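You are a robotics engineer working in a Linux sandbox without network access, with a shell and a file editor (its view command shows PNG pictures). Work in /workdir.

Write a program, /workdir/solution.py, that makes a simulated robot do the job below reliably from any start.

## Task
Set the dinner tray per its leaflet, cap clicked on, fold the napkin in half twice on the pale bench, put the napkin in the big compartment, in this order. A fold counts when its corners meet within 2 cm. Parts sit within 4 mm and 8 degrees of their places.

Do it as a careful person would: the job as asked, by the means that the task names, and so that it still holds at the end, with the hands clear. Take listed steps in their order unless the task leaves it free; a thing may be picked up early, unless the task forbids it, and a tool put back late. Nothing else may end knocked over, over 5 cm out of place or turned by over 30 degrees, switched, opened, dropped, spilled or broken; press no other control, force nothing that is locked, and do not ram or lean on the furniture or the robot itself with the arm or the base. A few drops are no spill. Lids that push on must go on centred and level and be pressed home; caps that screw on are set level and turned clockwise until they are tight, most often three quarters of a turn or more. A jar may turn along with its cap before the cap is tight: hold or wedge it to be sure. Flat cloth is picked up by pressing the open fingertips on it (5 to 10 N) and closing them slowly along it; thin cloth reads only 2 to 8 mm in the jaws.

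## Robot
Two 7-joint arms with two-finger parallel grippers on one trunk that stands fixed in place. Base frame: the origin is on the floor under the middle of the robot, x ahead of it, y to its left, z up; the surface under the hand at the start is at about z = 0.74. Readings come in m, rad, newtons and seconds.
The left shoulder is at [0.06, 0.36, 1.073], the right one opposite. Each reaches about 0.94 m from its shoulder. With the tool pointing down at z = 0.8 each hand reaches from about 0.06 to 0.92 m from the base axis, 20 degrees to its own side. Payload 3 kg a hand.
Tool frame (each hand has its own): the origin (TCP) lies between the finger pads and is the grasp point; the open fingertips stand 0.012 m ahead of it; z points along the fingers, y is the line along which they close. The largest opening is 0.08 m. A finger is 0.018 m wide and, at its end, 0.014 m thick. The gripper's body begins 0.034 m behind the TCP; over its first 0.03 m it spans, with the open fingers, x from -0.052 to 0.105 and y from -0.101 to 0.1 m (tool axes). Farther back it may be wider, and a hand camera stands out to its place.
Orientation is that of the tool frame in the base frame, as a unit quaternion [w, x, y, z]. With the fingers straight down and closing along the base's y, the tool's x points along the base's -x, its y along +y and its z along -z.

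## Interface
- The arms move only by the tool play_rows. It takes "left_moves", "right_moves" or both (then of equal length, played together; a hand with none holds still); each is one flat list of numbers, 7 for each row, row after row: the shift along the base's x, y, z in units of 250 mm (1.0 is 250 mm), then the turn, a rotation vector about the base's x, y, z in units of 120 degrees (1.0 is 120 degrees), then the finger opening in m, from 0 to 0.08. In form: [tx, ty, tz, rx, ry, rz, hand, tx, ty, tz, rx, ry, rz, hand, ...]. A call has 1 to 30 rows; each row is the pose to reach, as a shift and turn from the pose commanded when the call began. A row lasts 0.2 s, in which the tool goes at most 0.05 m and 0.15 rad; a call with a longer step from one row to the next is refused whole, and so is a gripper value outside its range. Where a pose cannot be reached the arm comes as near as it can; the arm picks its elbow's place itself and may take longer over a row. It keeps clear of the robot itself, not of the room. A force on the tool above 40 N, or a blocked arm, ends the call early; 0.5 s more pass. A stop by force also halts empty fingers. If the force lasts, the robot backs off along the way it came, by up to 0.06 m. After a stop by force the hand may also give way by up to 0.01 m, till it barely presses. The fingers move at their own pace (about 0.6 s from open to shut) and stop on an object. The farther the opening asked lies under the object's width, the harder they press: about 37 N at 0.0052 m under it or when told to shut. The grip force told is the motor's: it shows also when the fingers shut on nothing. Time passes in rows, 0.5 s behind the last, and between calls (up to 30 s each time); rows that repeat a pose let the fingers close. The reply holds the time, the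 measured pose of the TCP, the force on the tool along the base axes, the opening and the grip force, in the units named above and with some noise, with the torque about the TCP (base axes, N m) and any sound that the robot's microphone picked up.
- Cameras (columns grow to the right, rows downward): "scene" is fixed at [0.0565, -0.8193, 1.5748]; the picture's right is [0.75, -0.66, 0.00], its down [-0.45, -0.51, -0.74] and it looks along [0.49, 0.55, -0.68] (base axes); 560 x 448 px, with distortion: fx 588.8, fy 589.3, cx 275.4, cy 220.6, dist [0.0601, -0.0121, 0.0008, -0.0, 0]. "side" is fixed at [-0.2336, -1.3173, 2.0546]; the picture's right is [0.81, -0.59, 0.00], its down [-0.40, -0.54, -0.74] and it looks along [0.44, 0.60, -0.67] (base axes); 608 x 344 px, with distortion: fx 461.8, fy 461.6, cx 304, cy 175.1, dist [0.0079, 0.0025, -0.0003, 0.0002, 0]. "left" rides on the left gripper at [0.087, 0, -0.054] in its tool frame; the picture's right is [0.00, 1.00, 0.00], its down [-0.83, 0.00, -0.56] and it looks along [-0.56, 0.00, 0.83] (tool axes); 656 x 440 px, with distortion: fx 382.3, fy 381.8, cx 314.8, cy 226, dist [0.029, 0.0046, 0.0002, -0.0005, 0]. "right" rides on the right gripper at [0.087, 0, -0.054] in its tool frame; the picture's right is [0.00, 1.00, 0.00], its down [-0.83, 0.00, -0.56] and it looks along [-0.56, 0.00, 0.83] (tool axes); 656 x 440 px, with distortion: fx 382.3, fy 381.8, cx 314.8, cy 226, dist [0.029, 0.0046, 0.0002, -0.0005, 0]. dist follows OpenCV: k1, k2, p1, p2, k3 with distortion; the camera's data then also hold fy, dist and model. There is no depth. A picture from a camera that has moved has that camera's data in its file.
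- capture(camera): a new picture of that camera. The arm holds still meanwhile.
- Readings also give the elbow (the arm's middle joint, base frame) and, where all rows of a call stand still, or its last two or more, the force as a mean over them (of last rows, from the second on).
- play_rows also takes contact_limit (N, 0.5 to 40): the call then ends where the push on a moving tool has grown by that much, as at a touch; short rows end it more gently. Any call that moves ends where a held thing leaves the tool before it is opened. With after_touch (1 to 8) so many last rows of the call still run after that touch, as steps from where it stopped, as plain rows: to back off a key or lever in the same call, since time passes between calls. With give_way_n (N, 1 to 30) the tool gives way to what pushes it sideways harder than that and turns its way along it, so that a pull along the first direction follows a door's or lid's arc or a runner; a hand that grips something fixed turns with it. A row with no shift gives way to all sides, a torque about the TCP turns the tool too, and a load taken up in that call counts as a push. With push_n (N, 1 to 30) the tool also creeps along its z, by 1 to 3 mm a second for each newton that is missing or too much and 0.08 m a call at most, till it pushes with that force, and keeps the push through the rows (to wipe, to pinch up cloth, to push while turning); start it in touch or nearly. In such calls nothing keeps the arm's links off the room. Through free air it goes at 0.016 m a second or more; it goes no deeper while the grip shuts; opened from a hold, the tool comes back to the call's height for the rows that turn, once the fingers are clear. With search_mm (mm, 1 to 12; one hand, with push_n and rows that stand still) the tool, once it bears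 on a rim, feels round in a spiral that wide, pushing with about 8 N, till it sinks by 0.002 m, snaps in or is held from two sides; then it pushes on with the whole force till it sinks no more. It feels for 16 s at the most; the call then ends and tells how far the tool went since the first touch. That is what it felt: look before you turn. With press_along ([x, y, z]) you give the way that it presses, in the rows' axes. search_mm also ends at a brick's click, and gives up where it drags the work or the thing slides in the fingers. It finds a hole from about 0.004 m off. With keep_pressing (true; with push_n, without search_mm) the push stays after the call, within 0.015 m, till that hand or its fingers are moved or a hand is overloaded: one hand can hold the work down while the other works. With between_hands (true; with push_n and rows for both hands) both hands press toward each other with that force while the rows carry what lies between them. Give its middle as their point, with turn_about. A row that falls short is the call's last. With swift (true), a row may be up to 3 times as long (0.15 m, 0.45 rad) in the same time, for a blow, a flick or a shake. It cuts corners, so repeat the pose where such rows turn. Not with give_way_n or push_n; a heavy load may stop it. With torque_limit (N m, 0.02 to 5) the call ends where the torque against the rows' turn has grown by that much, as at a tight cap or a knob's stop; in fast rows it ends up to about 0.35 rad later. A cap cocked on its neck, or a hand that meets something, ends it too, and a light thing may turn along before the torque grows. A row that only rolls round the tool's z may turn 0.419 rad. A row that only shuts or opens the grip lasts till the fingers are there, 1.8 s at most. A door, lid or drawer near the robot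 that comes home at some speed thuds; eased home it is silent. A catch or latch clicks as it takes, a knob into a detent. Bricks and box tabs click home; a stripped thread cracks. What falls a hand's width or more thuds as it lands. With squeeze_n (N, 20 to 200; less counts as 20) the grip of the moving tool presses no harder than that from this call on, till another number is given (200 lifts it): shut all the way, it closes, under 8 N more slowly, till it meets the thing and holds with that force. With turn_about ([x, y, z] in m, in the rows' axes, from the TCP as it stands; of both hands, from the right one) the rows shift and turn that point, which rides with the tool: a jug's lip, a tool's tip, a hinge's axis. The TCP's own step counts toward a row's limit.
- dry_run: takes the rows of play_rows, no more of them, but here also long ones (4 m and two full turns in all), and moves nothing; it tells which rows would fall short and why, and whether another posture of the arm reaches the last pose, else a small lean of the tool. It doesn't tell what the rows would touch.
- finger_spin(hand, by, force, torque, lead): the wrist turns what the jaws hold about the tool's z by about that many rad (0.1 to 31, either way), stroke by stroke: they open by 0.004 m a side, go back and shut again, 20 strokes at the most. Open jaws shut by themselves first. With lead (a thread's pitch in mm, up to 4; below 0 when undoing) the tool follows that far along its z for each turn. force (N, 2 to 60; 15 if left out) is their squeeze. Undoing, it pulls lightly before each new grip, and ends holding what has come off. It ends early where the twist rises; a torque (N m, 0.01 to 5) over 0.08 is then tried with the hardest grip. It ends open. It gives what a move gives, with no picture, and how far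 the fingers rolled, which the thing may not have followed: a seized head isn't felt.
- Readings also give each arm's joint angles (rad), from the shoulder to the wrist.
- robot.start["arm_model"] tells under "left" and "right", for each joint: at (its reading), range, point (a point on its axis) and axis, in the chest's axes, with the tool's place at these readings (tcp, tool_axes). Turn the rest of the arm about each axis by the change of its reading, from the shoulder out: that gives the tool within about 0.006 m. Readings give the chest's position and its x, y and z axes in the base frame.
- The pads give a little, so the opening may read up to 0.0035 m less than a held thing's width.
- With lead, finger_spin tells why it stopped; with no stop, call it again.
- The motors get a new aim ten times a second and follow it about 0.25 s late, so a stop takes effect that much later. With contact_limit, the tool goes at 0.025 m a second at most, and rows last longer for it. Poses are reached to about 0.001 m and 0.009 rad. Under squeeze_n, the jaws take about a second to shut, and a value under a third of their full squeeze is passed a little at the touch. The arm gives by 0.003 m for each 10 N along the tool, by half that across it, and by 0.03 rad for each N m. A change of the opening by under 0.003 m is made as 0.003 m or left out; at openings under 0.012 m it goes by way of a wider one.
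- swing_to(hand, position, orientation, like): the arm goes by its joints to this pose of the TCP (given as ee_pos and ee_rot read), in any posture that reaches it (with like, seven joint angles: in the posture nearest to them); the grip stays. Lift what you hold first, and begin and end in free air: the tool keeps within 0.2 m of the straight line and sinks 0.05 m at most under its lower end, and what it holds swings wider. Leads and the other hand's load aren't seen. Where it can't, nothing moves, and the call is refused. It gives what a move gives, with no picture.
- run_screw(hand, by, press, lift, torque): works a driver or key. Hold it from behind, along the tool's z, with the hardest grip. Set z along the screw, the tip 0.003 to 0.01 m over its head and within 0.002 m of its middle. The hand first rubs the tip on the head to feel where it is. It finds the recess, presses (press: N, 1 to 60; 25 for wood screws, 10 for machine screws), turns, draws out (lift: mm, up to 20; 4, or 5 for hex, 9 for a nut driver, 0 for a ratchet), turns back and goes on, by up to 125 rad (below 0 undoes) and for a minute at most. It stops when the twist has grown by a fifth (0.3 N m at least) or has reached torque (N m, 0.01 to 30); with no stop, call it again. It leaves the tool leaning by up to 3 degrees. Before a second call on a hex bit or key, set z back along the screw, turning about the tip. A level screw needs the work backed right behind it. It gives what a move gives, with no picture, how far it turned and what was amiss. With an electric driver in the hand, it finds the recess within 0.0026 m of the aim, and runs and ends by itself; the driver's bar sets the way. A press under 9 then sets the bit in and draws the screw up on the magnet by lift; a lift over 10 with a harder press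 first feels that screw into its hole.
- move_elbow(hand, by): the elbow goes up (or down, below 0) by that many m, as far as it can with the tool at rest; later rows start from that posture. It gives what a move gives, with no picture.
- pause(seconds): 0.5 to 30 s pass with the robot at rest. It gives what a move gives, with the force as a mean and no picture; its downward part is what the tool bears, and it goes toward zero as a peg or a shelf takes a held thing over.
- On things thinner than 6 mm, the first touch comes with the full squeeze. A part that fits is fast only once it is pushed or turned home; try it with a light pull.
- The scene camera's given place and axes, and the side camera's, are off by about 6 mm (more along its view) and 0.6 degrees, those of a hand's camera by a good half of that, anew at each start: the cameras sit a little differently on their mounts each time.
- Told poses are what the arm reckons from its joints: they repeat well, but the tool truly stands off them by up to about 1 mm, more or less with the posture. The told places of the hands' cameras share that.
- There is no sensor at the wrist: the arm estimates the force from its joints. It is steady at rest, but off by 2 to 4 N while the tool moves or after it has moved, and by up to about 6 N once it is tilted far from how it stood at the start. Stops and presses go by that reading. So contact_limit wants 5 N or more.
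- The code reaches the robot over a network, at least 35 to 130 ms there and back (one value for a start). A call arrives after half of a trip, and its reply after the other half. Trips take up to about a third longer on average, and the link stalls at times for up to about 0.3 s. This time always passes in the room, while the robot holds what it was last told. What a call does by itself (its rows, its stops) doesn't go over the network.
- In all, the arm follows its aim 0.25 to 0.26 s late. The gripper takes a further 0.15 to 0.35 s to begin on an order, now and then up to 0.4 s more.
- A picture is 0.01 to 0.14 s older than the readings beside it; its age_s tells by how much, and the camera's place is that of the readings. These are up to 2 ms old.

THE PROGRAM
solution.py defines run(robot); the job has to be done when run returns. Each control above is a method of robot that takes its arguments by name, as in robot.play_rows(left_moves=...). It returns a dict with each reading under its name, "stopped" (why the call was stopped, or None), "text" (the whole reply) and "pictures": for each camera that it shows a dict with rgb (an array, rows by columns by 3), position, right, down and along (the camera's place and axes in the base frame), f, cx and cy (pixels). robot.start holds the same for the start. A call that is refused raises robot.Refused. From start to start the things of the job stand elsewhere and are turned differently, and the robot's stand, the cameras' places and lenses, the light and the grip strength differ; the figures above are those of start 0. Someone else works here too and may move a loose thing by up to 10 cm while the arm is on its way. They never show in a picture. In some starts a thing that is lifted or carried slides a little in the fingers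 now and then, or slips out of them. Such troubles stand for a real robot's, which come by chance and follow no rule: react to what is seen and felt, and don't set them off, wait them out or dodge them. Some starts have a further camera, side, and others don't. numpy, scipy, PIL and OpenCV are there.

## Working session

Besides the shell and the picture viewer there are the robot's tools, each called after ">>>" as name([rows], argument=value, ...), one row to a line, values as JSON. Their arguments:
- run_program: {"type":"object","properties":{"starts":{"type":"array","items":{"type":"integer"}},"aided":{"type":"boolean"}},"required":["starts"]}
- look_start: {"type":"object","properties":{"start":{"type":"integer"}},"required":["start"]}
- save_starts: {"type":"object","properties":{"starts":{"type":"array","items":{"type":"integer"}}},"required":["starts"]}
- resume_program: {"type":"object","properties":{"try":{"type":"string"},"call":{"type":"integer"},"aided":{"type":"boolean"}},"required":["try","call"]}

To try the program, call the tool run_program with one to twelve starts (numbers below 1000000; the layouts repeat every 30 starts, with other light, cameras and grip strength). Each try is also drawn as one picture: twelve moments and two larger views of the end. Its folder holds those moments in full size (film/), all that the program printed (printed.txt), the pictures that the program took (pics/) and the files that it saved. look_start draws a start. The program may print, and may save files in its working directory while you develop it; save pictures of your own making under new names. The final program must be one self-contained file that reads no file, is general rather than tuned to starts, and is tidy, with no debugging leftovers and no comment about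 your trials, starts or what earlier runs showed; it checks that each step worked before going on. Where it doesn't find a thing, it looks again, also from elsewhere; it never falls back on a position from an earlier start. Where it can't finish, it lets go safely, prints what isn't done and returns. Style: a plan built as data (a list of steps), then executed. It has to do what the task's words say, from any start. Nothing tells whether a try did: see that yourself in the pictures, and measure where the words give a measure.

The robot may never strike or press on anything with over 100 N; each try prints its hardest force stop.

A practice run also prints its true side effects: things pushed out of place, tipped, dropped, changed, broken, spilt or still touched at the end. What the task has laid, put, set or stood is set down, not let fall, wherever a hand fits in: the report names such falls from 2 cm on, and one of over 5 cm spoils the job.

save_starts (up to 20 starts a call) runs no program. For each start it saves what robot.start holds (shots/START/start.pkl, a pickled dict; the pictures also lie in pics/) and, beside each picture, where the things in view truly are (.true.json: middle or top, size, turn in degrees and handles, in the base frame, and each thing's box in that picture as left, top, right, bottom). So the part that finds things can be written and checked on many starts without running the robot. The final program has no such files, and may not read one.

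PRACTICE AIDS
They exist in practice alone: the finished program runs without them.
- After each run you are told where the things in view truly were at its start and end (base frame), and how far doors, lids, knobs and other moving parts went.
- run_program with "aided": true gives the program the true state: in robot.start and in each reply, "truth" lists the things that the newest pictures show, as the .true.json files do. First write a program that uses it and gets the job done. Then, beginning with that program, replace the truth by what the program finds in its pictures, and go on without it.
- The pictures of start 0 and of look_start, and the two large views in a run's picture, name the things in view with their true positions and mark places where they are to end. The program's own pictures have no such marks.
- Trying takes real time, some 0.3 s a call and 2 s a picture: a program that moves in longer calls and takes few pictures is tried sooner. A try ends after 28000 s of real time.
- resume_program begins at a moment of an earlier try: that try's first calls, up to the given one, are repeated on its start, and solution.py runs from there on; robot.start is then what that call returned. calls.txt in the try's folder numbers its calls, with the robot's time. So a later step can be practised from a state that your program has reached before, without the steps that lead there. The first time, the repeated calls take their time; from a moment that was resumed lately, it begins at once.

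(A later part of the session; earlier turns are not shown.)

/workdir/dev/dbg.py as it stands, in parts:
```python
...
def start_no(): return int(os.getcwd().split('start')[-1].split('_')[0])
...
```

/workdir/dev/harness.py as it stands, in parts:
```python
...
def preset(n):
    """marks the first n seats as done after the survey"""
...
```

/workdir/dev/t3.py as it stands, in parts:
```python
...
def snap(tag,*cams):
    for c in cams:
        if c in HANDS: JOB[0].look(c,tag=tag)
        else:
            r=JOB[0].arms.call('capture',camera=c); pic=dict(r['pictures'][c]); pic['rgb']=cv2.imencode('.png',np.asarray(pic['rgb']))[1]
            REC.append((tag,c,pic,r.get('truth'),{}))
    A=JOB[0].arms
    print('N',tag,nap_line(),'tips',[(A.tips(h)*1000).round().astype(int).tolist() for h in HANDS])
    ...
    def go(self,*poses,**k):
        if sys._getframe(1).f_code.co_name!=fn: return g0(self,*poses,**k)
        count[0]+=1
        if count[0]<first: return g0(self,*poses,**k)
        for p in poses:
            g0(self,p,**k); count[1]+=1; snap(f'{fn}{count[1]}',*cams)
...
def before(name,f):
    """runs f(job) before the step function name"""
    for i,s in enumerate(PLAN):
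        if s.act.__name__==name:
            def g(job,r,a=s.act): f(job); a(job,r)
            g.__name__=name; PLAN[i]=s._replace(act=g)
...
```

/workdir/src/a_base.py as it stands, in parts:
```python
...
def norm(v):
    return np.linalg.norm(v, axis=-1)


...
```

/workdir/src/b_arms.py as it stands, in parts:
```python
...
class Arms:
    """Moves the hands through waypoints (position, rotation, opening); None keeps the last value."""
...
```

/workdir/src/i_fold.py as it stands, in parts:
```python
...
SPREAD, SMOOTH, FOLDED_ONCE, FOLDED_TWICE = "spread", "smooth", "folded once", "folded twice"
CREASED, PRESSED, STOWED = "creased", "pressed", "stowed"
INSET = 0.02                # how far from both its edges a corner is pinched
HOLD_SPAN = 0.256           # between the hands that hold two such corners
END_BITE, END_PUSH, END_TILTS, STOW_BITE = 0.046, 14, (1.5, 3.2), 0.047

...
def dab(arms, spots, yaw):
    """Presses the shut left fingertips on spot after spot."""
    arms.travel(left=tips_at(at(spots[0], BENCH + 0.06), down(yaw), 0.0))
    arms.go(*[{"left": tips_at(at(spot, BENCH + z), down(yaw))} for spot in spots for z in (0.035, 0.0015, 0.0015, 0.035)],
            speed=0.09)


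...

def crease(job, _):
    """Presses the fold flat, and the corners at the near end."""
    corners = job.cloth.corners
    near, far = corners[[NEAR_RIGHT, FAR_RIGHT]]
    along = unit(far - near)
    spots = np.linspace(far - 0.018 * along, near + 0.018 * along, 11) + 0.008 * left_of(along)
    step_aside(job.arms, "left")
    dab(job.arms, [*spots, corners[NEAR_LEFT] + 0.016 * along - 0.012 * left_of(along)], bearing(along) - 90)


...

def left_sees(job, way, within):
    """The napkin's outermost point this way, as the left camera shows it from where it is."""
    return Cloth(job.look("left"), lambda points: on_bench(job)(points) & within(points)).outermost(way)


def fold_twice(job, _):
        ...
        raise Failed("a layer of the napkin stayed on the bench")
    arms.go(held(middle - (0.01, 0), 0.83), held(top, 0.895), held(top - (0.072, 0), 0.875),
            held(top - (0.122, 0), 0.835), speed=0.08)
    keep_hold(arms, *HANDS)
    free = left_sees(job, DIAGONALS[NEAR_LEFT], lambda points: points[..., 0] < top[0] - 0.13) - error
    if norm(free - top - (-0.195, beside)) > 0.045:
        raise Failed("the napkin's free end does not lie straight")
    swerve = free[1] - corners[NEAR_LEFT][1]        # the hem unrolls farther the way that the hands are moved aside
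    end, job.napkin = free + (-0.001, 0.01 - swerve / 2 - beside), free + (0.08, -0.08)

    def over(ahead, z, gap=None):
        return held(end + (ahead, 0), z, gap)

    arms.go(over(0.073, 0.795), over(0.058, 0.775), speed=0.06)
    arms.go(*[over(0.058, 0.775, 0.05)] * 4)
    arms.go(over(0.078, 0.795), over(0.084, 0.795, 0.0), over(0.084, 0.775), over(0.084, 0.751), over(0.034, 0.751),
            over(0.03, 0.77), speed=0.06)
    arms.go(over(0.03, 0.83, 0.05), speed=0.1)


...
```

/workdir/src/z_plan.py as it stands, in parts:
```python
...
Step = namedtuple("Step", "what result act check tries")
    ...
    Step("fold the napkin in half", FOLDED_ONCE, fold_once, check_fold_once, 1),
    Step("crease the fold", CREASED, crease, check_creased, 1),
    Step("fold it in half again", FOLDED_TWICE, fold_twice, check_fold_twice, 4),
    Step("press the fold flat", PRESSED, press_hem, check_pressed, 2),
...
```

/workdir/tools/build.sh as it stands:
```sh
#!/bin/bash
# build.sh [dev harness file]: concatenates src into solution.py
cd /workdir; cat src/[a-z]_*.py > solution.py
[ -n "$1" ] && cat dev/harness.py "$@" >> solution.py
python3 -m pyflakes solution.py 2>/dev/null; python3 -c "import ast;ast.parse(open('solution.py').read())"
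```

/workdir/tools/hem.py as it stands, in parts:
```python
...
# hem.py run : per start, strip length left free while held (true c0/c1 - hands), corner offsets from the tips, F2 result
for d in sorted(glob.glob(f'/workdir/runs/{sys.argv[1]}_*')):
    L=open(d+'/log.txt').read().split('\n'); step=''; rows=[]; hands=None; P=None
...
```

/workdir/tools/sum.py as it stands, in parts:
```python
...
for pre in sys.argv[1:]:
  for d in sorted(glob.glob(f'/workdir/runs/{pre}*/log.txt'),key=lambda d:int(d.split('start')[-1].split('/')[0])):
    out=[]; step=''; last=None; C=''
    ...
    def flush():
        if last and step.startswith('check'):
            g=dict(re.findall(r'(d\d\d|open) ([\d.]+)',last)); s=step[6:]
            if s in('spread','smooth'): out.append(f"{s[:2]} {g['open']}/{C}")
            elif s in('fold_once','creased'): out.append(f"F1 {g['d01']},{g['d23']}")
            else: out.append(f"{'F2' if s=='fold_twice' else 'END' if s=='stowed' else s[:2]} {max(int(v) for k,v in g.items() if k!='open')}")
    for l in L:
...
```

View /workdir/view/out.png

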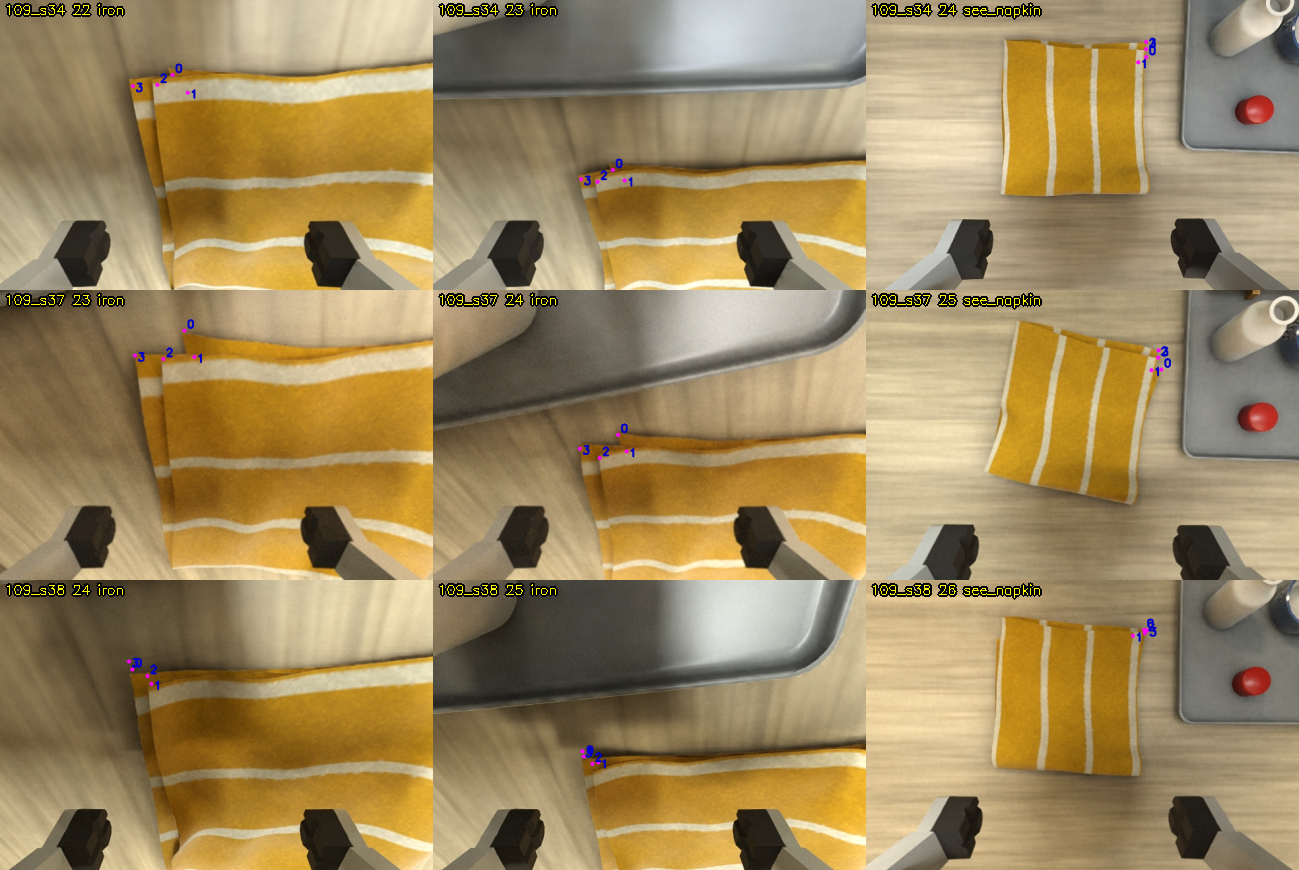

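```bash
cd /workdir; cat > tools/legs.py <<'E'
import sys,re,glob,ast,numpy as np
# legs.py run : leg lengths (true corners to the seen far edge) at the F2 and press checks
for d in sorted(glob.glob(f'/workdir/runs/{sys.argv[1]}_*')):
    step='';out={}
    for l in open(d+'/log.txt'):
        if l.startswith('STEP'): step=l.split(' call')[0].split()[-1]
        elif l.startswith('C ') and '[[' in l: S=np.array(ast.literal_eval(l[l.index('[['):l.index(']]')+2]))
        elif l.startswith('N [[') and step.startswith('check') and step[6:] in('fold_once','fold_twice','pressed','creased','flat'):
            C=np.array(ast.literal_eval(l[2:l.index(']]')+2])); u=(S[3]-S[0]+S[2]-S[1]); u=u/np.linalg.norm(u)
            if step[6:] in('fold_once','creased','flat'): out[step]='len %d,%d'%(np.linalg.norm(C[3]-C[0]),np.linalg.norm(C[2]-C[1]))
            else: out[step]=f'{step[6:8]} legs {((S[3]-C[:,:2])@u).round().astype(int).tolist()} seen {np.linalg.norm(S[3]-S[0]):.0f},{np.linalg.norm(S[2]-S[1]):.0f}'
    print(d[-3:].replace('t',' '),*out.values())
E
python3 tools/legs.py 109; python3 tools/legs.py 106
```

```text
 32 len 309,310 len 308,310 fo legs [154, 148, 127, 159] seen 165,172 pr legs [156, 150, 158, 168] seen 168,178
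 33 len 319,319 len 319,319 fo legs [155, 151, 153, 161] seen 167,177 pr legs [156, 152, 158, 164] seen 166,177
 34 len 321,319 len 321,319 fo legs [153, 148, 154, 162] seen 169,176 pr legs [154, 149, 161, 169] seen 172,176
 35 len 321,319 len 321,319 fo legs [162, 155, 147, 156] seen 163,176 pr legs [164, 158, 155, 164] seen 166,174
 36 len 319,318 len 319,318 fo legs [129, 127, 108, 119] seen 131,137 pr legs [129, 127, 168, 172] seen 177,174
 37 len 321,318 len 321,318 fo legs [147, 144, 152, 166] seen 168,169 pr legs [150, 148, 160, 171] seen 169,171
 38 len 319,318 len 319,318 fo legs [160, 157, 146, 154] seen 162,170 pr legs [162, 157, 156, 161] seen 165,169
 39 len 321,320 len 321,320 fo legs [130, 126, 114, 119] seen 141,130 pr legs [134, 129, 185, 191] seen 194,185
 41 len 322,318 len 322,318 fo legs [154, 148, 132, 159] seen 167,178 pr legs [156, 150, 157, 167] seen 170,179
 42 len 293,294 len 291,295 fo legs [149, 144, 78, 78] seen 149,135 pr legs [152, 146, 83, 81] seen 152,140
 44 len 322,311 len 322,311 fo legs [158, 148, 145, 151] seen 161,169 pr legs [160, 150, 157, 159] seen 165,170
 50 len 317,319 len 317,319 fo legs [153, 153, 151, 155] seen 165,176 pr legs [156, 152, 157, 160] seen 165,175
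 32 len 319,318 fo legs [167, 165, 134, 152] seen 168,153 pr legs [168, 165, 145, 157] seen 168,156
 40 len 321,316 fo legs [153, 148, 140, 156] seen 163,167 pr legs [153, 148, 141, 161] seen 164,173
 42 len 308,314 fo legs [160, 152, 141, 158] seen 161,175 pr legs [161, 153, 155, 160] seen 162,178
 43 len 320,317 fo legs [148, 142, 112, 129] seen 150,131 pr legs [147, 141, 105, 111] seen 137,158
 44 len 320,313 fo legs [164, 157, 152, 158] seen 163,163 pr legs [165, 157, 153, 159] seen 164,164
 45 len 319,318 fo legs [152, 151, 152, 161] seen 168,173 pr legs [153, 151, 153, 165] seen 168,178
 46 len 319,320 fo legs [156, 153, 114, 150] seen 160,177 pr legs [158, 154, 130, 159] seen 163,179
 47 len 319,315 fo legs [169, 162, 155, 158] seen 163,163 pr legs [170, 163, 157, 160] seen 163,168
 48 len 318,318 fo legs [164, 159, 133, 159] seen 163,178 pr legs [163, 156, 155, 158] seen 162,179
 49 len 318,318 fo legs [163, 158, 153, 157] seen 163,167 pr legs [164, 159, 154, 159] seen 164,170
 50
 54 len 317,318 fo legs [143, 142, 138, 138] seen 140,177 pr legs [145, 143, 142, 141] seen 141,181
```

```bash
cd /workdir; python3 - <<'E'
import re
p='src/i_fold.py'; s=open(p).read()
a=s.index('def crease(job'); b=s.index('def left_sees')
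s=s[:a]+s[b:]
s=s.replace('CREASED, PRESSED, STOWED = "creased", "pressed", "stowed"','PRESSED, STOWED = "pressed", "stowed"')
s=s.replace('END_BITE, END_PUSH, END_TILTS, STOW_BITE = 0.046, 14, (1.5, 3.2), 0.047','END_BITE, END_PUSH, END_TILTS, STOW_BITE = 0.042, 14, (1.5, 3.2), 0.047\nWIPE = 0.751')
s=s.replace('(0.035, 0.0015, 0.0015, 0.035)','(0.035, 0.0025, 0.0025, 0.035)')
s=s.replace('free + (-0.001, 0.01 - swerve / 2 - beside)','free + (0.004, 0.01 - swerve / 2 - beside)')
s=s.replace('''    arms.go(over(0.078, 0.795), over(0.084, 0.795, 0.0), over(0.084, 0.775), over(0.084, 0.751), over(0.034, 0.751),
            over(0.03, 0.77), speed=0.06)''','''    arms.go(over(0.085, 0.80), over(0.094, 0.80, 0.0), over(0.094, 0.775), over(0.094, WIPE), over(0.03, WIPE),
            over(0.026, 0.77), speed=0.06)''').replace('arms.go(over(0.03, 0.83, 0.05), speed=0.1)','arms.go(over(0.026, 0.83, 0.05), speed=0.1)')
open(p,'w').write(s)
p='src/z_plan.py'; s=open(p).read()
s=s.replace('''    Step("crease the fold", CREASED, crease, check_creased, 1),\n''','')
open(p,'w').write(s)
E
grep -n "def start_no" -A6 dev/harness.py; grep -n "def preset" -A14 dev/harness.py
cat > dev/x.py <<'E'
preset(7)
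def _v(job):
    global WIPE
    WIPE=(0.751,0.755)[start_no()%2]; print('V',WIPE)
before('fold_twice',_v)
_g=Arms.go
def _go(self,*poses,**k):
    _g(self,*poses,**k)
    if sys._getframe(1).f_code.co_name=='fold_twice' and len(poses)==4 and not k: snap('released','left')
Arms.go=_go
E
tools/build.sh dev/t2.py dev/t3.py dev/x.py
```

```text
26:def preset(n):
27-    """marks the first n seats as done after the survey"""
28-    s0=globals()['survey']
29-    def s(job):
30-        job.tray=None
31-        s0(job)
32-        for st in PLAN[1:1+n]: job.offsets[st.result]=np.zeros(2); job.done.add(st.result); job.loose[st.result.part]=[]
33-    globals()['survey']=s
```

>>> run_program(starts=[32,33,34,36,37,38,39,41,42,44,47,50], aided=true)

```text
start 32: the program ran to its end; ended at 281 s after 121 calls; force stops 0; side effects: none; picture: runs/110_start32/film.png
truly, at the start (base frame, m): tea cup middle [0.449, 0.182, 0.78], turned -95.0 degrees; dipping dish middle [0.442, 0.1, 0.757], turned -95.0 degrees; vinegar flask middle [0.435, 0.024, 0.779], turned -95.0 degrees; tea cup lid middle [0.523, 0.135, 0.758], turned -95.0 degrees; walnut chopstick middle [0.353, 0.11, 0.759], turned -95.0 degrees; walnut chopstick middle [0.387, 0.107, 0.759], turned -95.0 degrees; flask cap middle [0.515, 0.045, 0.754], turned -95.0 degrees; napkin middle [0.672, 0.265, 0.757], its own corners [[0.613, 0.327, 0.741], [0.594, 0.187, 0.741], [0.751, 0.199, 0.741], [0.734, 0.344, 0.741]], 25% lying open; pale bench top [0.696, -0.25, 0.74], turned -90.0 degrees; big compartment top [0.576, -0.525, 0.745], turned -90.0 degrees; dinner tray leaflet middle [0.768, -0.142, 0.873], turned -82.0 degrees; grey prep tray middle [0.445, 0.102, 0.748], turned -95.0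 degrees; dinner tray middle [0.521, -0.525, 0.748], turned -90.0 degrees; bamboo peg middle [0.509, 0.525, 0.791], turned -90.0 degrees; bamboo peg middle [0.465, 0.525, 0.791], turned -90.0 degrees; bamboo peg middle [0.553, 0.525, 0.791], turned -90.0 degrees
truly, at the end (base frame, m): tea cup middle [0.449, 0.182, 0.78], turned -95.0 degrees; dipping dish middle [0.442, 0.1, 0.757], turned -95.0 degrees; vinegar flask middle [0.435, 0.024, 0.779], turned -95.0 degrees; tea cup lid middle [0.523, 0.135, 0.758], turned -95.0 degrees; walnut chopstick middle [0.353, 0.11, 0.759], turned -95.0 degrees; walnut chopstick middle [0.387, 0.107, 0.759], turned -95.0 degrees; flask cap middle [0.515, 0.045, 0.754], turned -95.0 degrees; napkin middle [0.571, -0.534, 0.751], its own corners [[0.494, -0.451, 0.746], [0.501, -0.459, 0.746], [0.495, -0.46, 0.754], [0.492, -0.458, 0.755]], 25% lying open; pale bench top [0.696, -0.25, 0.74], turned -90.0 degrees; big compartment top [0.576, -0.525, 0.745], turned -90.0 degrees; dinner tray middle [0.521, -0.525, 0.748], turned -90.0 degrees; bamboo peg middle [0.465, 0.525, 0.791], turned -90.0 degrees; bamboo peg middle [0.509, 0.525, 0.791], turned -90.0 degrees; bamboo peg middle [0.465, 0.57, 0.791], turned -90.0 degrees; bamboo peg middle [0.553, 0.525, 0.791], turned -90.0 degrees; bamboo peg middle [0.509, 0.57, 0.791], turned -90.0 degrees

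start 33: the program ran to its end; ended at 226 s after 94 calls; force stops 0; side effects: none; picture: runs/110_start33/film.png
truly, at the start (base frame, m): tea cup middle [0.434, 0.193, 0.78], turned -90.0 degrees; dipping dish middle [0.434, 0.111, 0.757], turned -90.0 degrees; vinegar flask middle [0.433, 0.035, 0.779], turned -90.0 degrees; tea cup lid middle [0.512, 0.152, 0.758], turned -90.0 degrees; walnut chopstick middle [0.345, 0.113, 0.759], turned -90.0 degrees; walnut chopstick middle [0.379, 0.113, 0.759], turned -90.0 degrees; flask cap middle [0.511, 0.062, 0.754], turned -90.0 degrees; napkin middle [0.672, 0.265, 0.757], its own corners [[0.613, 0.327, 0.741], [0.594, 0.187, 0.741], [0.751, 0.199, 0.741], [0.734, 0.344, 0.741]], 25% lying open; pale bench top [0.696, -0.25, 0.74], turned -90.0 degrees; big compartment top [0.576, -0.525, 0.745], turned -90.0 degrees; dinner tray leaflet middle [0.826, -0.26, 0.873], turned -95.0 degrees; bamboo peg middle [0.553, 0.525, 0.791], turned -90.0 degrees; bamboo peg middle [0.597, 0.525, 0.791], turned -90.0 degrees; bamboo peg middle [0.509, 0.525, 0.791], turned -90.0 degrees; bamboo peg middle [0.465, 0.525, 0.791], turned -90.0 degrees; grey prep tray middle [0.437, 0.113, 0.748], turned -90.0 degrees
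truly, at the end (base frame, m): tea cup middle [0.434, 0.193, 0.78], turned -90.0 degrees; dipping dish middle [0.434, 0.111, 0.757], turned -90.0 degrees; vinegar flask middle [0.433, 0.035, 0.779], turned -90.0 degrees; tea cup lid middle [0.512, 0.152, 0.758], turned -90.0 degrees; walnut chopstick middle [0.345, 0.113, 0.759], turned -90.0 degrees; walnut chopstick middle [0.379, 0.113, 0.759], turned -90.0 degrees; flask cap middle [0.511, 0.062, 0.754], turned -90.0 degrees; napkin middle [0.409, -0.239, 0.74], its own corners [[0.289, -0.098, 0.682], [0.267, -0.359, 0.736], [0.572, -0.383, 0.741], [0.543, -0.067, 0.741]], 90% lying open; pale bench top [0.696, -0.25, 0.74], turned -90.0 degrees; big compartment top [0.576, -0.525, 0.745], turned -90.0 degrees; bamboo peg middle [0.465, 0.525, 0.791], turned -90.0 degrees; bamboo peg middle [0.509, 0.525, 0.791], turned -90.0 degrees; bamboo peg middle [0.465, 0.57, 0.791], turned -90.0 degrees; bamboo peg middle [0.553, 0.525, 0.791], turned -90.0 degrees; bamboo peg middle [0.509, 0.57, 0.791], turned -90.0 degrees; bamboo peg middle [0.553, 0.57, 0.791], turned -90.0 degrees

start 34: the program ran to its end; ended at 291 s after 123 calls; force stops 0; side effects: none; picture: runs/110_start34/film.png
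truly, at the start (base frame, m): tea cup middle [0.45, 0.17, 0.78], turned -92.0 degrees; dipping dish middle [0.447, 0.088, 0.757], turned -92.0 degrees; vinegar flask middle [0.444, 0.012, 0.779], turned -92.0 degrees; tea cup lid middle [0.526, 0.127, 0.758], turned -92.0 degrees; walnut chopstick middle [0.358, 0.093, 0.759], turned -92.0 degrees; walnut chopstick middle [0.392, 0.092, 0.759], turned -92.0 degrees; flask cap middle [0.523, 0.037, 0.754], turned -92.0 degrees; napkin middle [0.672, 0.265, 0.757], its own corners [[0.613, 0.327, 0.741], [0.594, 0.187, 0.741], [0.751, 0.199, 0.741], [0.734, 0.344, 0.741]], 25% lying open; pale bench top [0.696, -0.25, 0.74], turned -90.0 degrees; big compartment top [0.576, -0.525, 0.745], turned -90.0 degrees; grey prep tray middle [0.45, 0.09, 0.748], turned -92.0 degrees; bamboo peg middle [0.465, 0.525, 0.791], turned -90.0 degrees; bamboo peg middle [0.509, 0.525, 0.791], turned -90.0 degrees; bamboo peg middle [0.553, 0.525, 0.791], turned -90.0 degrees; dinner tray leaflet middle [0.847, -0.306, 0.873], turned -97.0 degrees; bamboo peg middle [0.597, 0.525, 0.791], turned -90.0 degrees
truly, at the end (base frame, m): tea cup middle [0.45, 0.17, 0.78], turned -92.0 degrees; dipping dish middle [0.447, 0.088, 0.757], turned -92.0 degrees; vinegar flask middle [0.444, 0.012, 0.779], turned -92.0 degrees; tea cup lid middle [0.526, 0.127, 0.758], turned -92.0 degrees; walnut chopstick middle [0.358, 0.093, 0.759], turned -92.0 degrees; walnut chopstick middle [0.392, 0.092, 0.759], turned -92.0 degrees; flask cap middle [0.523, 0.037, 0.754], turned -92.0 degrees; napkin middle [0.581, -0.531, 0.749], its own corners [[0.524, -0.435, 0.75], [0.527, -0.444, 0.746], [0.523, -0.445, 0.755], [0.518, -0.443, 0.755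]], 27% lying open; pale bench top [0.696, -0.25, 0.74], turned -90.0 degrees; big compartment top [0.576, -0.525, 0.745], turned -90.0 degrees; dinner tray middle [0.521, -0.525, 0.748], turned -90.0 degrees; bamboo peg middle [0.465, 0.525, 0.791], turned -90.0 degrees; bamboo peg middle [0.509, 0.525, 0.791], turned -90.0 degrees; bamboo peg middle [0.465, 0.57, 0.791], turned -90.0 degrees; dinner tray leaflet middle [0.847, -0.306, 0.873], turned -97.0 degrees; bamboo peg middle [0.553, 0.525, 0.791], turned -90.0 degrees

start 36: the program ran to its end; ended at 286 s after 121 calls; force stops 0; side effects: none; picture: runs/110_start36/film.png
truly, at the start (base frame, m): tea cup middle [0.442, 0.18, 0.78], turned -86.0 degrees; dipping dish middle [0.449, 0.098, 0.757], turned -86.0 degrees; vinegar flask middle [0.455, 0.022, 0.779], turned -86.0 degrees; tea cup lid middle [0.523, 0.146, 0.758], turned -86.0 degrees; walnut chopstick middle [0.36, 0.093, 0.759], turned -86.0 degrees; walnut chopstick middle [0.394, 0.096, 0.759], turned -86.0 degrees; flask cap middle [0.53, 0.056, 0.754], turned -86.0 degrees; napkin middle [0.672, 0.264, 0.757], its own corners [[0.613, 0.327, 0.741], [0.594, 0.187, 0.741], [0.751, 0.198, 0.741], [0.734, 0.344, 0.741]], 25% lying open; pale bench top [0.696, -0.25, 0.74], turned -90.0 degrees; big compartment top [0.576, -0.525, 0.745], turned -90.0 degrees; grey prep tray middle [0.452, 0.1, 0.748], turned -86.0 degrees; dinner tray leaflet middle [0.823, -0.161, 0.873], turned -88.0 degrees; dinner tray middle [0.521, -0.525, 0.748], turned -90.0 degrees; bamboo peg middle [0.509, 0.525, 0.791], turned -90.0 degrees; bamboo peg middle [0.465, 0.525, 0.791], turned -90.0 degrees; bamboo peg middle [0.553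, 0.525, 0.791], turned -90.0 degrees
truly, at the end (base frame, m): tea cup middle [0.442, 0.18, 0.78], turned -86.0 degrees; dipping dish middle [0.449, 0.098, 0.757], turned -86.0 degrees; vinegar flask middle [0.455, 0.022, 0.779], turned -86.0 degrees; tea cup lid middle [0.523, 0.146, 0.758], turned -86.0 degrees; walnut chopstick middle [0.36, 0.093, 0.759], turned -86.0 degrees; walnut chopstick middle [0.394, 0.096, 0.759], turned -86.0 degrees; flask cap middle [0.53, 0.056, 0.754], turned -86.0 degrees; napkin middle [0.575, -0.537, 0.751], its own corners [[0.493, -0.467, 0.746], [0.499, -0.473, 0.746], [0.495, -0.463, 0.754], [0.493, -0.462, 0.754]], 26% lying open; pale bench top [0.696, -0.25, 0.74], turned -90.0 degrees; big compartment top [0.576, -0.525, 0.745], turned -90.0 degrees; dinner tray middle [0.521, -0.525, 0.748], turned -90.0 degrees; bamboo peg middle [0.465, 0.525, 0.791], turned -90.0 degrees; bamboo peg middle [0.509, 0.525, 0.791], turned -90.0 degrees; bamboo peg middle [0.465, 0.57, 0.791], turned -90.0 degrees; bamboo peg middle [0.553, 0.525, 0.791], turned -90.0 degrees; bamboo peg middle [0.509, 0.57, 0.791], turned -90.0 degrees

start 37: the program ran to its end; ended at 293 s after 123 calls; force stops 0; side effects: none; picture: runs/110_start37/film.png
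truly, at the start (base frame, m): tea cup middle [0.453, 0.169, 0.78], turned -91.0 degrees; dipping dish middle [0.451, 0.087, 0.757], turned -91.0 degrees; vinegar flask middle [0.449, 0.011, 0.779], turned -91.0 degrees; tea cup lid middle [0.53, 0.127, 0.758], turned -91.0 degrees; walnut chopstick middle [0.362, 0.091, 0.759], turned -91.0 degrees; walnut chopstick middle [0.396, 0.09, 0.759], turned -91.0 degrees; flask cap middle [0.528, 0.037, 0.754], turned -91.0 degrees; napkin middle [0.672, 0.265, 0.757], its own corners [[0.613, 0.327, 0.741], [0.594, 0.187, 0.741], [0.751, 0.199, 0.741], [0.734, 0.344, 0.741]], 25% lying open; pale bench top [0.696, -0.25, 0.74], turned -90.0 degrees; big compartment top [0.576, -0.525, 0.745], turned -90.0 degrees; grey prep tray middle [0.454, 0.089, 0.748], turned -91.0 degrees; dinner tray leaflet middle [0.846, -0.253, 0.873], turned -84.0 degrees; bamboo peg middle [0.553, 0.525, 0.791], turned -90.0 degrees; bamboo peg middle [0.509, 0.525, 0.791], turned -90.0 degrees; bamboo peg middle [0.597, 0.525, 0.791], turned -90.0 degrees; bamboo peg middle [0.465, 0.525, 0.791], turned -90.0 degrees
truly, at the end (base frame, m): tea cup middle [0.453, 0.169, 0.78], turned -91.0 degrees; dipping dish middle [0.451, 0.087, 0.757], turned -91.0 degrees; vinegar flask middle [0.449, 0.011, 0.779], turned -91.0 degrees; tea cup lid middle [0.53, 0.127, 0.758], turned -91.0 degrees; walnut chopstick middle [0.362, 0.091, 0.759], turned -91.0 degrees; walnut chopstick middle [0.396, 0.09, 0.759], turned -91.0 degrees; flask cap middle [0.528, 0.037, 0.754], turned -91.0 degrees; napkin middle [0.581, -0.527, 0.749], its own corners [[0.53, -0.438, 0.746], [0.532, -0.443, 0.746], [0.52, -0.436, 0.754], [0.515, -0.435, 0.746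]], 27% lying open; pale bench top [0.696, -0.25, 0.74], turned -90.0 degrees; big compartment top [0.576, -0.525, 0.745], turned -90.0 degrees; dinner tray middle [0.521, -0.525, 0.748], turned -90.0 degrees; bamboo peg middle [0.465, 0.525, 0.791], turned -90.0 degrees; bamboo peg middle [0.509, 0.525, 0.791], turned -90.0 degrees; bamboo peg middle [0.465, 0.57, 0.791], turned -90.0 degrees; bamboo peg middle [0.553, 0.525, 0.791], turned -90.0 degrees; bamboo peg middle [0.509, 0.57, 0.791], turned -90.0 degrees

start 38: the program ran to its end; ended at 286 s after 127 calls; force stops 0; side effects: none; picture: runs/110_start38/film.png
truly, at the start (base frame, m): tea cup middle [0.448, 0.187, 0.78], turned -91.0 degrees; dipping dish middle [0.447, 0.105, 0.757], turned -91.0 degrees; vinegar flask middle [0.447, 0.029, 0.779], turned -91.0 degrees; tea cup lid middle [0.526, 0.146, 0.758], turned -91.0 degrees; walnut chopstick middle [0.358, 0.108, 0.759], turned -91.0 degrees; walnut chopstick middle [0.392, 0.108, 0.759], turned -91.0 degrees; flask cap middle [0.525, 0.056, 0.754], turned -91.0 degrees; napkin middle [0.672, 0.265, 0.757], its own corners [[0.613, 0.327, 0.741], [0.594, 0.187, 0.741], [0.751, 0.199, 0.741], [0.734, 0.344, 0.741]], 25% lying open; pale bench top [0.696, -0.25, 0.74], turned -90.0 degrees; big compartment top [0.576, -0.525, 0.745], turned -90.0 degrees; grey prep tray middle [0.45, 0.107, 0.748], turned -91.0 degrees; dinner tray leaflet middle [0.857, -0.216, 0.873], turned -100.0 degrees; bamboo peg middle [0.597, 0.525, 0.791], turned -90.0 degrees; bamboo peg middle [0.553, 0.525, 0.791], turned -90.0 degrees; bamboo peg middle [0.509, 0.525, 0.791], turned -90.0 degrees; chopstick cup middle [0.686, 0.548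, 0.79], turned -90.0 degrees
truly, at the end (base frame, m): tea cup middle [0.448, 0.187, 0.78], turned -91.0 degrees; dipping dish middle [0.447, 0.105, 0.757], turned -91.0 degrees; vinegar flask middle [0.447, 0.029, 0.779], turned -91.0 degrees; tea cup lid middle [0.526, 0.146, 0.758], turned -91.0 degrees; walnut chopstick middle [0.358, 0.108, 0.759], turned -91.0 degrees; walnut chopstick middle [0.392, 0.108, 0.759], turned -91.0 degrees; flask cap middle [0.525, 0.056, 0.754], turned -91.0 degrees; napkin middle [0.588, -0.532, 0.75], its own corners [[0.521, -0.44, 0.752], [0.527, -0.448, 0.751], [0.599, -0.47, 0.75], [0.586, -0.462, 0.763]], 23% lying open; pale bench top [0.696, -0.25, 0.74], turned -90.0 degrees; big compartment top [0.576, -0.525, 0.745], turned -90.0 degrees; dinner tray middle [0.521, -0.525, 0.748], turned -90.0 degrees; bamboo peg middle [0.465, 0.525, 0.791], turned -90.0 degrees; bamboo peg middle [0.509, 0.525, 0.791], turned -90.0 degrees; bamboo peg middle [0.465, 0.57, 0.791], turned -90.0 degrees; bamboo peg middle [0.553, 0.525, 0.791], turned -90.0 degrees; bamboo peg middle [0.509, 0.57, 0.791], turned -90.0 degrees

start 39: the program ran to its end; ended at 332 s after 163 calls; force stops 0; side effects: none; picture: runs/110_start39/film.png
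truly, at the start (base frame, m): tea cup middle [0.429, 0.186, 0.78], turned -89.0 degrees; dipping dish middle [0.43, 0.104, 0.757], turned -89.0 degrees; vinegar flask middle [0.431, 0.028, 0.779], turned -89.0 degrees; tea cup lid middle [0.507, 0.147, 0.758], turned -89.0 degrees; walnut chopstick middle [0.341, 0.105, 0.759], turned -89.0 degrees; walnut chopstick middle [0.375, 0.105, 0.759], turned -89.0 degrees; flask cap middle [0.508, 0.057, 0.754], turned -89.0 degrees; napkin middle [0.672, 0.265, 0.757], its own corners [[0.613, 0.327, 0.741], [0.594, 0.187, 0.741], [0.751, 0.199, 0.741], [0.734, 0.344, 0.741]], 25% lying open; pale bench top [0.696, -0.25, 0.74], turned -90.0 degrees; big compartment top [0.576, -0.525, 0.745], turned -90.0 degrees; grey prep tray middle [0.433, 0.106, 0.748], turned -89.0 degrees; bamboo peg middle [0.553, 0.525, 0.791], turned -90.0 degrees; bamboo peg middle [0.597, 0.525, 0.791], turned -90.0 degrees; bamboo peg middle [0.509, 0.525, 0.791], turned -90.0 degrees; bamboo peg middle [0.465, 0.525, 0.791], turned -90.0 degrees; dinner tray leaflet middle [0.87, -0.243, 0.873], turned -84.0 degrees
truly, at the end (base frame, m): tea cup middle [0.429, 0.186, 0.78], turned -89.0 degrees; dipping dish middle [0.43, 0.104, 0.757], turned -89.0 degrees; vinegar flask middle [0.431, 0.028, 0.779], turned -89.0 degrees; tea cup lid middle [0.507, 0.147, 0.758], turned -89.0 degrees; walnut chopstick middle [0.341, 0.105, 0.759], turned -89.0 degrees; walnut chopstick middle [0.375, 0.105, 0.759], turned -89.0 degrees; flask cap middle [0.508, 0.057, 0.754], turned -89.0 degrees; napkin middle [0.531, -0.153, 0.745], its own corners [[0.469, -0.081, 0.741], [0.475, -0.094, 0.741], [0.468, -0.065, 0.753], [0.46, -0.059, 0.746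]], 29% lying open; pale bench top [0.696, -0.25, 0.74], turned -90.0 degrees; big compartment top [0.576, -0.525, 0.745], turned -90.0 degrees; bamboo peg middle [0.465, 0.525, 0.791], turned -90.0 degrees; bamboo peg middle [0.509, 0.525, 0.791], turned -90.0 degrees; bamboo peg middle [0.465, 0.57, 0.791], turned -90.0 degrees; bamboo peg middle [0.553, 0.525, 0.791], turned -90.0 degrees; bamboo peg middle [0.509, 0.57, 0.791], turned -90.0 degrees; bamboo peg middle [0.553, 0.57, 0.791], turned -90.0 degrees

start 41: the program ran to its end; ended at 300 s after 128 calls; force stops 0; side effects: none; picture: runs/110_start41/film.png
truly, at the start (base frame, m): tea cup middle [0.459, 0.198, 0.78], turned -90.0 degrees; dipping dish middle [0.46, 0.116, 0.757], turned -90.0 degrees; vinegar flask middle [0.46, 0.04, 0.779], turned -90.0 degrees; tea cup lid middle [0.537, 0.158, 0.758], turned -90.0 degrees; walnut chopstick middle [0.371, 0.117, 0.759], turned -90.0 degrees; walnut chopstick middle [0.405, 0.117, 0.759], turned -90.0 degrees; flask cap middle [0.538, 0.068, 0.754], turned -90.0 degrees; napkin middle [0.672, 0.264, 0.757], its own corners [[0.613, 0.327, 0.741], [0.594, 0.187, 0.741], [0.751, 0.198, 0.741], [0.734, 0.344, 0.741]], 25% lying open; pale bench top [0.696, -0.25, 0.74], turned -90.0 degrees; big compartment top [0.576, -0.525, 0.745], turned -90.0 degrees; bamboo peg middle [0.597, 0.525, 0.791], turned -90.0 degrees; bamboo peg middle [0.553, 0.525, 0.791], turned -90.0 degrees; bamboo peg middle [0.509, 0.525, 0.791], turned -90.0 degrees; bamboo peg middle [0.465, 0.525, 0.791], turned -90.0 degrees; bamboo peg middle [0.597, 0.57, 0.791], turned -90.0 degrees; bamboo peg middle [0.553, 0.57, 0.791], turned -90.0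 degrees
truly, at the end (base frame, m): tea cup middle [0.459, 0.198, 0.78], turned -90.0 degrees; dipping dish middle [0.46, 0.116, 0.757], turned -90.0 degrees; vinegar flask middle [0.46, 0.04, 0.779], turned -89.0 degrees; tea cup lid middle [0.537, 0.158, 0.758], turned -90.0 degrees; walnut chopstick middle [0.371, 0.117, 0.759], turned -90.0 degrees; walnut chopstick middle [0.405, 0.117, 0.759], turned -90.0 degrees; flask cap middle [0.538, 0.068, 0.754], turned -90.0 degrees; napkin middle [0.579, -0.527, 0.753], its own corners [[0.516, -0.442, 0.746], [0.522, -0.452, 0.745], [0.505, -0.441, 0.752], [0.504, -0.443, 0.751]], 26% lying open; pale bench top [0.696, -0.25, 0.74], turned -90.0 degrees; big compartment top [0.576, -0.525, 0.745], turned -90.0 degrees; dinner tray middle [0.521, -0.525, 0.748], turned -90.0 degrees; bamboo peg middle [0.465, 0.525, 0.791], turned -90.0 degrees; bamboo peg middle [0.509, 0.525, 0.791], turned -90.0 degrees; bamboo peg middle [0.465, 0.57, 0.791], turned -90.0 degrees; bamboo peg middle [0.553, 0.525, 0.791], turned -90.0 degrees; bamboo peg middle [0.509, 0.57, 0.791], turned -90.0 degrees

start 42: the program ran to its end; ended at 292 s after 143 calls; force stops 1, the hardest at 40 N; side effects: none; picture: runs/110_start42/film.png
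truly, at the start (base frame, m): tea cup middle [0.441, 0.177, 0.78], turned -93.0 degrees; dipping dish middle [0.438, 0.095, 0.757], turned -93.0 degrees; vinegar flask middle [0.434, 0.019, 0.779], turned -93.0 degrees; tea cup lid middle [0.517, 0.133, 0.758], turned -93.0 degrees; walnut chopstick middle [0.349, 0.101, 0.759], turned -93.0 degrees; walnut chopstick middle [0.383, 0.099, 0.759], turned -93.0 degrees; flask cap middle [0.513, 0.043, 0.754], turned -93.0 degrees; napkin middle [0.672, 0.264, 0.757], its own corners [[0.613, 0.327, 0.741], [0.594, 0.187, 0.741], [0.751, 0.198, 0.741], [0.734, 0.344, 0.741]], 25% lying open; pale bench top [0.696, -0.25, 0.74], turned -90.0 degrees; big compartment top [0.576, -0.525, 0.745], turned -90.0 degrees; dinner tray leaflet middle [0.748, -0.129, 0.873], turned -89.0 degrees; dinner tray middle [0.521, -0.525, 0.748], turned -90.0 degrees; grey prep tray middle [0.441, 0.097, 0.748], turned -93.0 degrees; bamboo peg middle [0.597, 0.525, 0.791], turned -90.0 degrees; bamboo peg middle [0.553, 0.525, 0.791], turned -90.0 degrees; bamboo peg middle [0.509, 0.525, 0.791], turned -90.0 degrees
truly, at the end (base frame, m): tea cup middle [0.441, 0.177, 0.78], turned -93.0 degrees; dipping dish middle [0.438, 0.095, 0.757], turned -93.0 degrees; vinegar flask middle [0.434, 0.019, 0.779], turned -93.0 degrees; tea cup lid middle [0.517, 0.133, 0.758], turned -93.0 degrees; walnut chopstick middle [0.349, 0.101, 0.759], turned -93.0 degrees; walnut chopstick middle [0.383, 0.099, 0.759], turned -93.0 degrees; flask cap middle [0.513, 0.043, 0.754], turned -93.0 degrees; napkin middle [0.419, -0.172, 0.741], its own corners [[0.281, -0.096, 0.697], [0.284, -0.106, 0.711], [0.57, -0.097, 0.741], [0.548, -0.094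, 0.741]], 47% lying open; pale bench top [0.696, -0.25, 0.74], turned -90.0 degrees; big compartment top [0.576, -0.525, 0.745], turned -90.0 degrees; bamboo peg middle [0.465, 0.525, 0.791], turned -90.0 degrees; bamboo peg middle [0.509, 0.525, 0.791], turned -90.0 degrees; bamboo peg middle [0.553, 0.525, 0.791], turned -90.0 degrees; dinner tray leaflet middle [0.748, -0.129, 0.873], turned -89.0 degrees; bamboo peg middle [0.597, 0.525, 0.791], turned -90.0 degrees; peg block middle [0.531, 0.547, 0.749], turned -90.0 degrees

start 44: the program ran to its end; ended at 281 s after 121 calls; force stops 0; side effects: none; picture: runs/110_start44/film.png
truly, at the start (base frame, m): tea cup middle [0.455, 0.172, 0.78], turned -91.0 degrees; dipping dish middle [0.453, 0.09, 0.757], turned -91.0 degrees; vinegar flask middle [0.451, 0.014, 0.779], turned -91.0 degrees; tea cup lid middle [0.532, 0.13, 0.758], turned -91.0 degrees; walnut chopstick middle [0.364, 0.095, 0.759], turned -91.0 degrees; walnut chopstick middle [0.398, 0.094, 0.759], turned -91.0 degrees; flask cap middle [0.53, 0.041, 0.754], turned -91.0 degrees; napkin middle [0.672, 0.264, 0.757], its own corners [[0.613, 0.327, 0.741], [0.594, 0.187, 0.741], [0.751, 0.198, 0.741], [0.734, 0.344, 0.741]], 25% lying open; pale bench top [0.696, -0.25, 0.74], turned -90.0 degrees; big compartment top [0.576, -0.525, 0.745], turned -90.0 degrees; bamboo peg middle [0.509, 0.525, 0.791], turned -90.0 degrees; bamboo peg middle [0.553, 0.525, 0.791], turned -90.0 degrees; bamboo peg middle [0.465, 0.525, 0.791], turned -90.0 degrees; grey prep tray middle [0.456, 0.092, 0.748], turned -91.0 degrees; bamboo peg middle [0.597, 0.525, 0.791], turned -90.0 degrees; dinner tray leaflet middle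 [0.82, -0.354, 0.873], turned -93.0 degrees
truly, at the end (base frame, m): tea cup middle [0.455, 0.172, 0.78], turned -91.0 degrees; dipping dish middle [0.453, 0.09, 0.757], turned -91.0 degrees; vinegar flask middle [0.451, 0.014, 0.779], turned -91.0 degrees; tea cup lid middle [0.532, 0.13, 0.758], turned -91.0 degrees; walnut chopstick middle [0.364, 0.095, 0.759], turned -91.0 degrees; walnut chopstick middle [0.398, 0.094, 0.759], turned -91.0 degrees; flask cap middle [0.53, 0.041, 0.754], turned -91.0 degrees; napkin middle [0.576, -0.533, 0.75], its own corners [[0.503, -0.448, 0.746], [0.508, -0.451, 0.746], [0.503, -0.459, 0.756], [0.503, -0.453, 0.756]], 26% lying open; pale bench top [0.696, -0.25, 0.74], turned -90.0 degrees; big compartment top [0.576, -0.525, 0.745], turned -90.0 degrees; dinner tray middle [0.521, -0.525, 0.748], turned -90.0 degrees; dinner tray leaflet middle [0.82, -0.354, 0.873], turned -93.0 degrees; bamboo peg middle [0.465, 0.525, 0.791], turned -90.0 degrees; bamboo peg middle [0.509, 0.525, 0.791], turned -90.0 degrees; bamboo peg middle [0.465, 0.57, 0.791], turned -90.0 degrees; bamboo peg middle [0.553, 0.525, 0.791], turned -90.0 degrees

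start 47: the program ran to its end; ended at 302 s after 125 calls; force stops 0; side effects: none; picture: runs/110_start47/film.png
truly, at the start (base frame, m): tea cup middle [0.431, 0.166, 0.78], turned -90.0 degrees; dipping dish middle [0.432, 0.084, 0.757], turned -90.0 degrees; vinegar flask middle [0.432, 0.008, 0.779], turned -90.0 degrees; tea cup lid middle [0.509, 0.127, 0.758], turned -90.0 degrees; walnut chopstick middle [0.343, 0.086, 0.759], turned -90.0 degrees; walnut chopstick middle [0.377, 0.086, 0.759], turned -90.0 degrees; flask cap middle [0.51, 0.037, 0.754], turned -90.0 degrees; napkin middle [0.672, 0.264, 0.757], its own corners [[0.613, 0.327, 0.741], [0.594, 0.187, 0.741], [0.751, 0.198, 0.741], [0.734, 0.344, 0.741]], 25% lying open; pale bench top [0.696, -0.25, 0.74], turned -90.0 degrees; big compartment top [0.576, -0.525, 0.745], turned -90.0 degrees; grey prep tray middle [0.435, 0.086, 0.748], turned -90.0 degrees; dinner tray leaflet middle [0.77, -0.17, 0.873], turned -93.0 degrees; bamboo peg middle [0.553, 0.525, 0.791], turned -90.0 degrees; bamboo peg middle [0.509, 0.525, 0.791], turned -90.0 degrees; bamboo peg middle [0.597, 0.525, 0.791], turned -90.0 degrees; bamboo peg middle [0.465, 0.525, 0.791], turned -90.0 degrees
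truly, at the end (base frame, m): tea cup middle [0.431, 0.166, 0.78], turned -90.0 degrees; dipping dish middle [0.432, 0.084, 0.757], turned -90.0 degrees; vinegar flask middle [0.432, 0.009, 0.779], turned -87.0 degrees; tea cup lid middle [0.509, 0.127, 0.758], turned -90.0 degrees; walnut chopstick middle [0.343, 0.086, 0.759], turned -90.0 degrees; walnut chopstick middle [0.377, 0.086, 0.759], turned -90.0 degrees; flask cap middle [0.51, 0.037, 0.754], turned -90.0 degrees; napkin middle [0.577, -0.532, 0.752], its own corners [[0.5, -0.459, 0.746], [0.507, -0.469, 0.746], [0.496, -0.464, 0.748], [0.485, -0.464, 0.748]], 26% lying open; pale bench top [0.696, -0.25, 0.74], turned -90.0 degrees; big compartment top [0.576, -0.525, 0.745], turned -90.0 degrees; dinner tray middle [0.521, -0.525, 0.748], turned -90.0 degrees; bamboo peg middle [0.465, 0.525, 0.791], turned -90.0 degrees; bamboo peg middle [0.509, 0.525, 0.791], turned -90.0 degrees; bamboo peg middle [0.465, 0.57, 0.791], turned -90.0 degrees; bamboo peg middle [0.553, 0.525, 0.791], turned -90.0 degrees; bamboo peg middle [0.509, 0.57, 0.791], turned -90.0 degrees

start 50: the program ran to its end; ended at 283 s after 126 calls; force stops 0; side effects: none; picture: runs/110_start50/film.png
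truly, at the start (base frame, m): tea cup middle [0.495, 0.222, 0.78], turned -86.0 degrees; dipping dish middle [0.5, 0.14, 0.757], turned -86.0 degrees; vinegar flask middle [0.505, 0.064, 0.779], turned -86.0 degrees; tea cup lid middle [0.576, 0.187, 0.758], turned -86.0 degrees; walnut chopstick middle [0.411, 0.137, 0.759], turned -86.0 degrees; walnut chopstick middle [0.445, 0.139, 0.759], turned -86.0 degrees; flask cap middle [0.581, 0.097, 0.754], turned -86.0 degrees; napkin middle [0.722, 0.315, 0.757], its own corners [[0.663, 0.377, 0.741], [0.644, 0.237, 0.741], [0.801, 0.249, 0.741], [0.784, 0.394, 0.741]], 25% lying open; pale bench top [0.746, -0.2, 0.74], turned -90.0 degrees; big compartment top [0.626, -0.475, 0.745], turned -90.0 degrees; grey prep tray middle [0.503, 0.142, 0.748], turned -86.0 degrees; dinner tray leaflet middle [0.927, -0.195, 0.873], turned -108.0 degrees; bamboo peg middle [0.515, 0.575, 0.791], turned -90.0 degrees; bamboo peg middle [0.559, 0.575, 0.791], turned -90.0 degrees; bamboo peg middle [0.603, 0.575, 0.791], turned -90.0 degrees; bamboo peg middle [0.647, 0.575, 0.791], turned -90.0 degrees
truly, at the end (base frame, m): tea cup middle [0.495, 0.222, 0.78], turned -86.0 degrees; dipping dish middle [0.5, 0.14, 0.757], turned -86.0 degrees; vinegar flask middle [0.505, 0.064, 0.779], turned -86.0 degrees; tea cup lid middle [0.576, 0.187, 0.758], turned -86.0 degrees; walnut chopstick middle [0.411, 0.137, 0.759], turned -86.0 degrees; walnut chopstick middle [0.445, 0.139, 0.759], turned -86.0 degrees; flask cap middle [0.581, 0.097, 0.754], turned -86.0 degrees; napkin middle [0.628, -0.481, 0.751], its own corners [[0.562, -0.398, 0.746], [0.564, -0.405, 0.746], [0.562, -0.394, 0.755], [0.559, -0.395, 0.754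]], 25% lying open; pale bench top [0.746, -0.2, 0.74], turned -90.0 degrees; big compartment top [0.626, -0.475, 0.745], turned -90.0 degrees; dinner tray middle [0.571, -0.475, 0.748], turned -90.0 degrees; bamboo peg middle [0.515, 0.575, 0.791], turned -90.0 degrees; bamboo peg middle [0.559, 0.575, 0.791], turned -90.0 degrees; bamboo peg middle [0.515, 0.62, 0.791], turned -90.0 degrees; bamboo peg middle [0.603, 0.575, 0.791], turned -90.0 degrees; bamboo peg middle [0.559, 0.62, 0.791], turned -90.0 degrees
```

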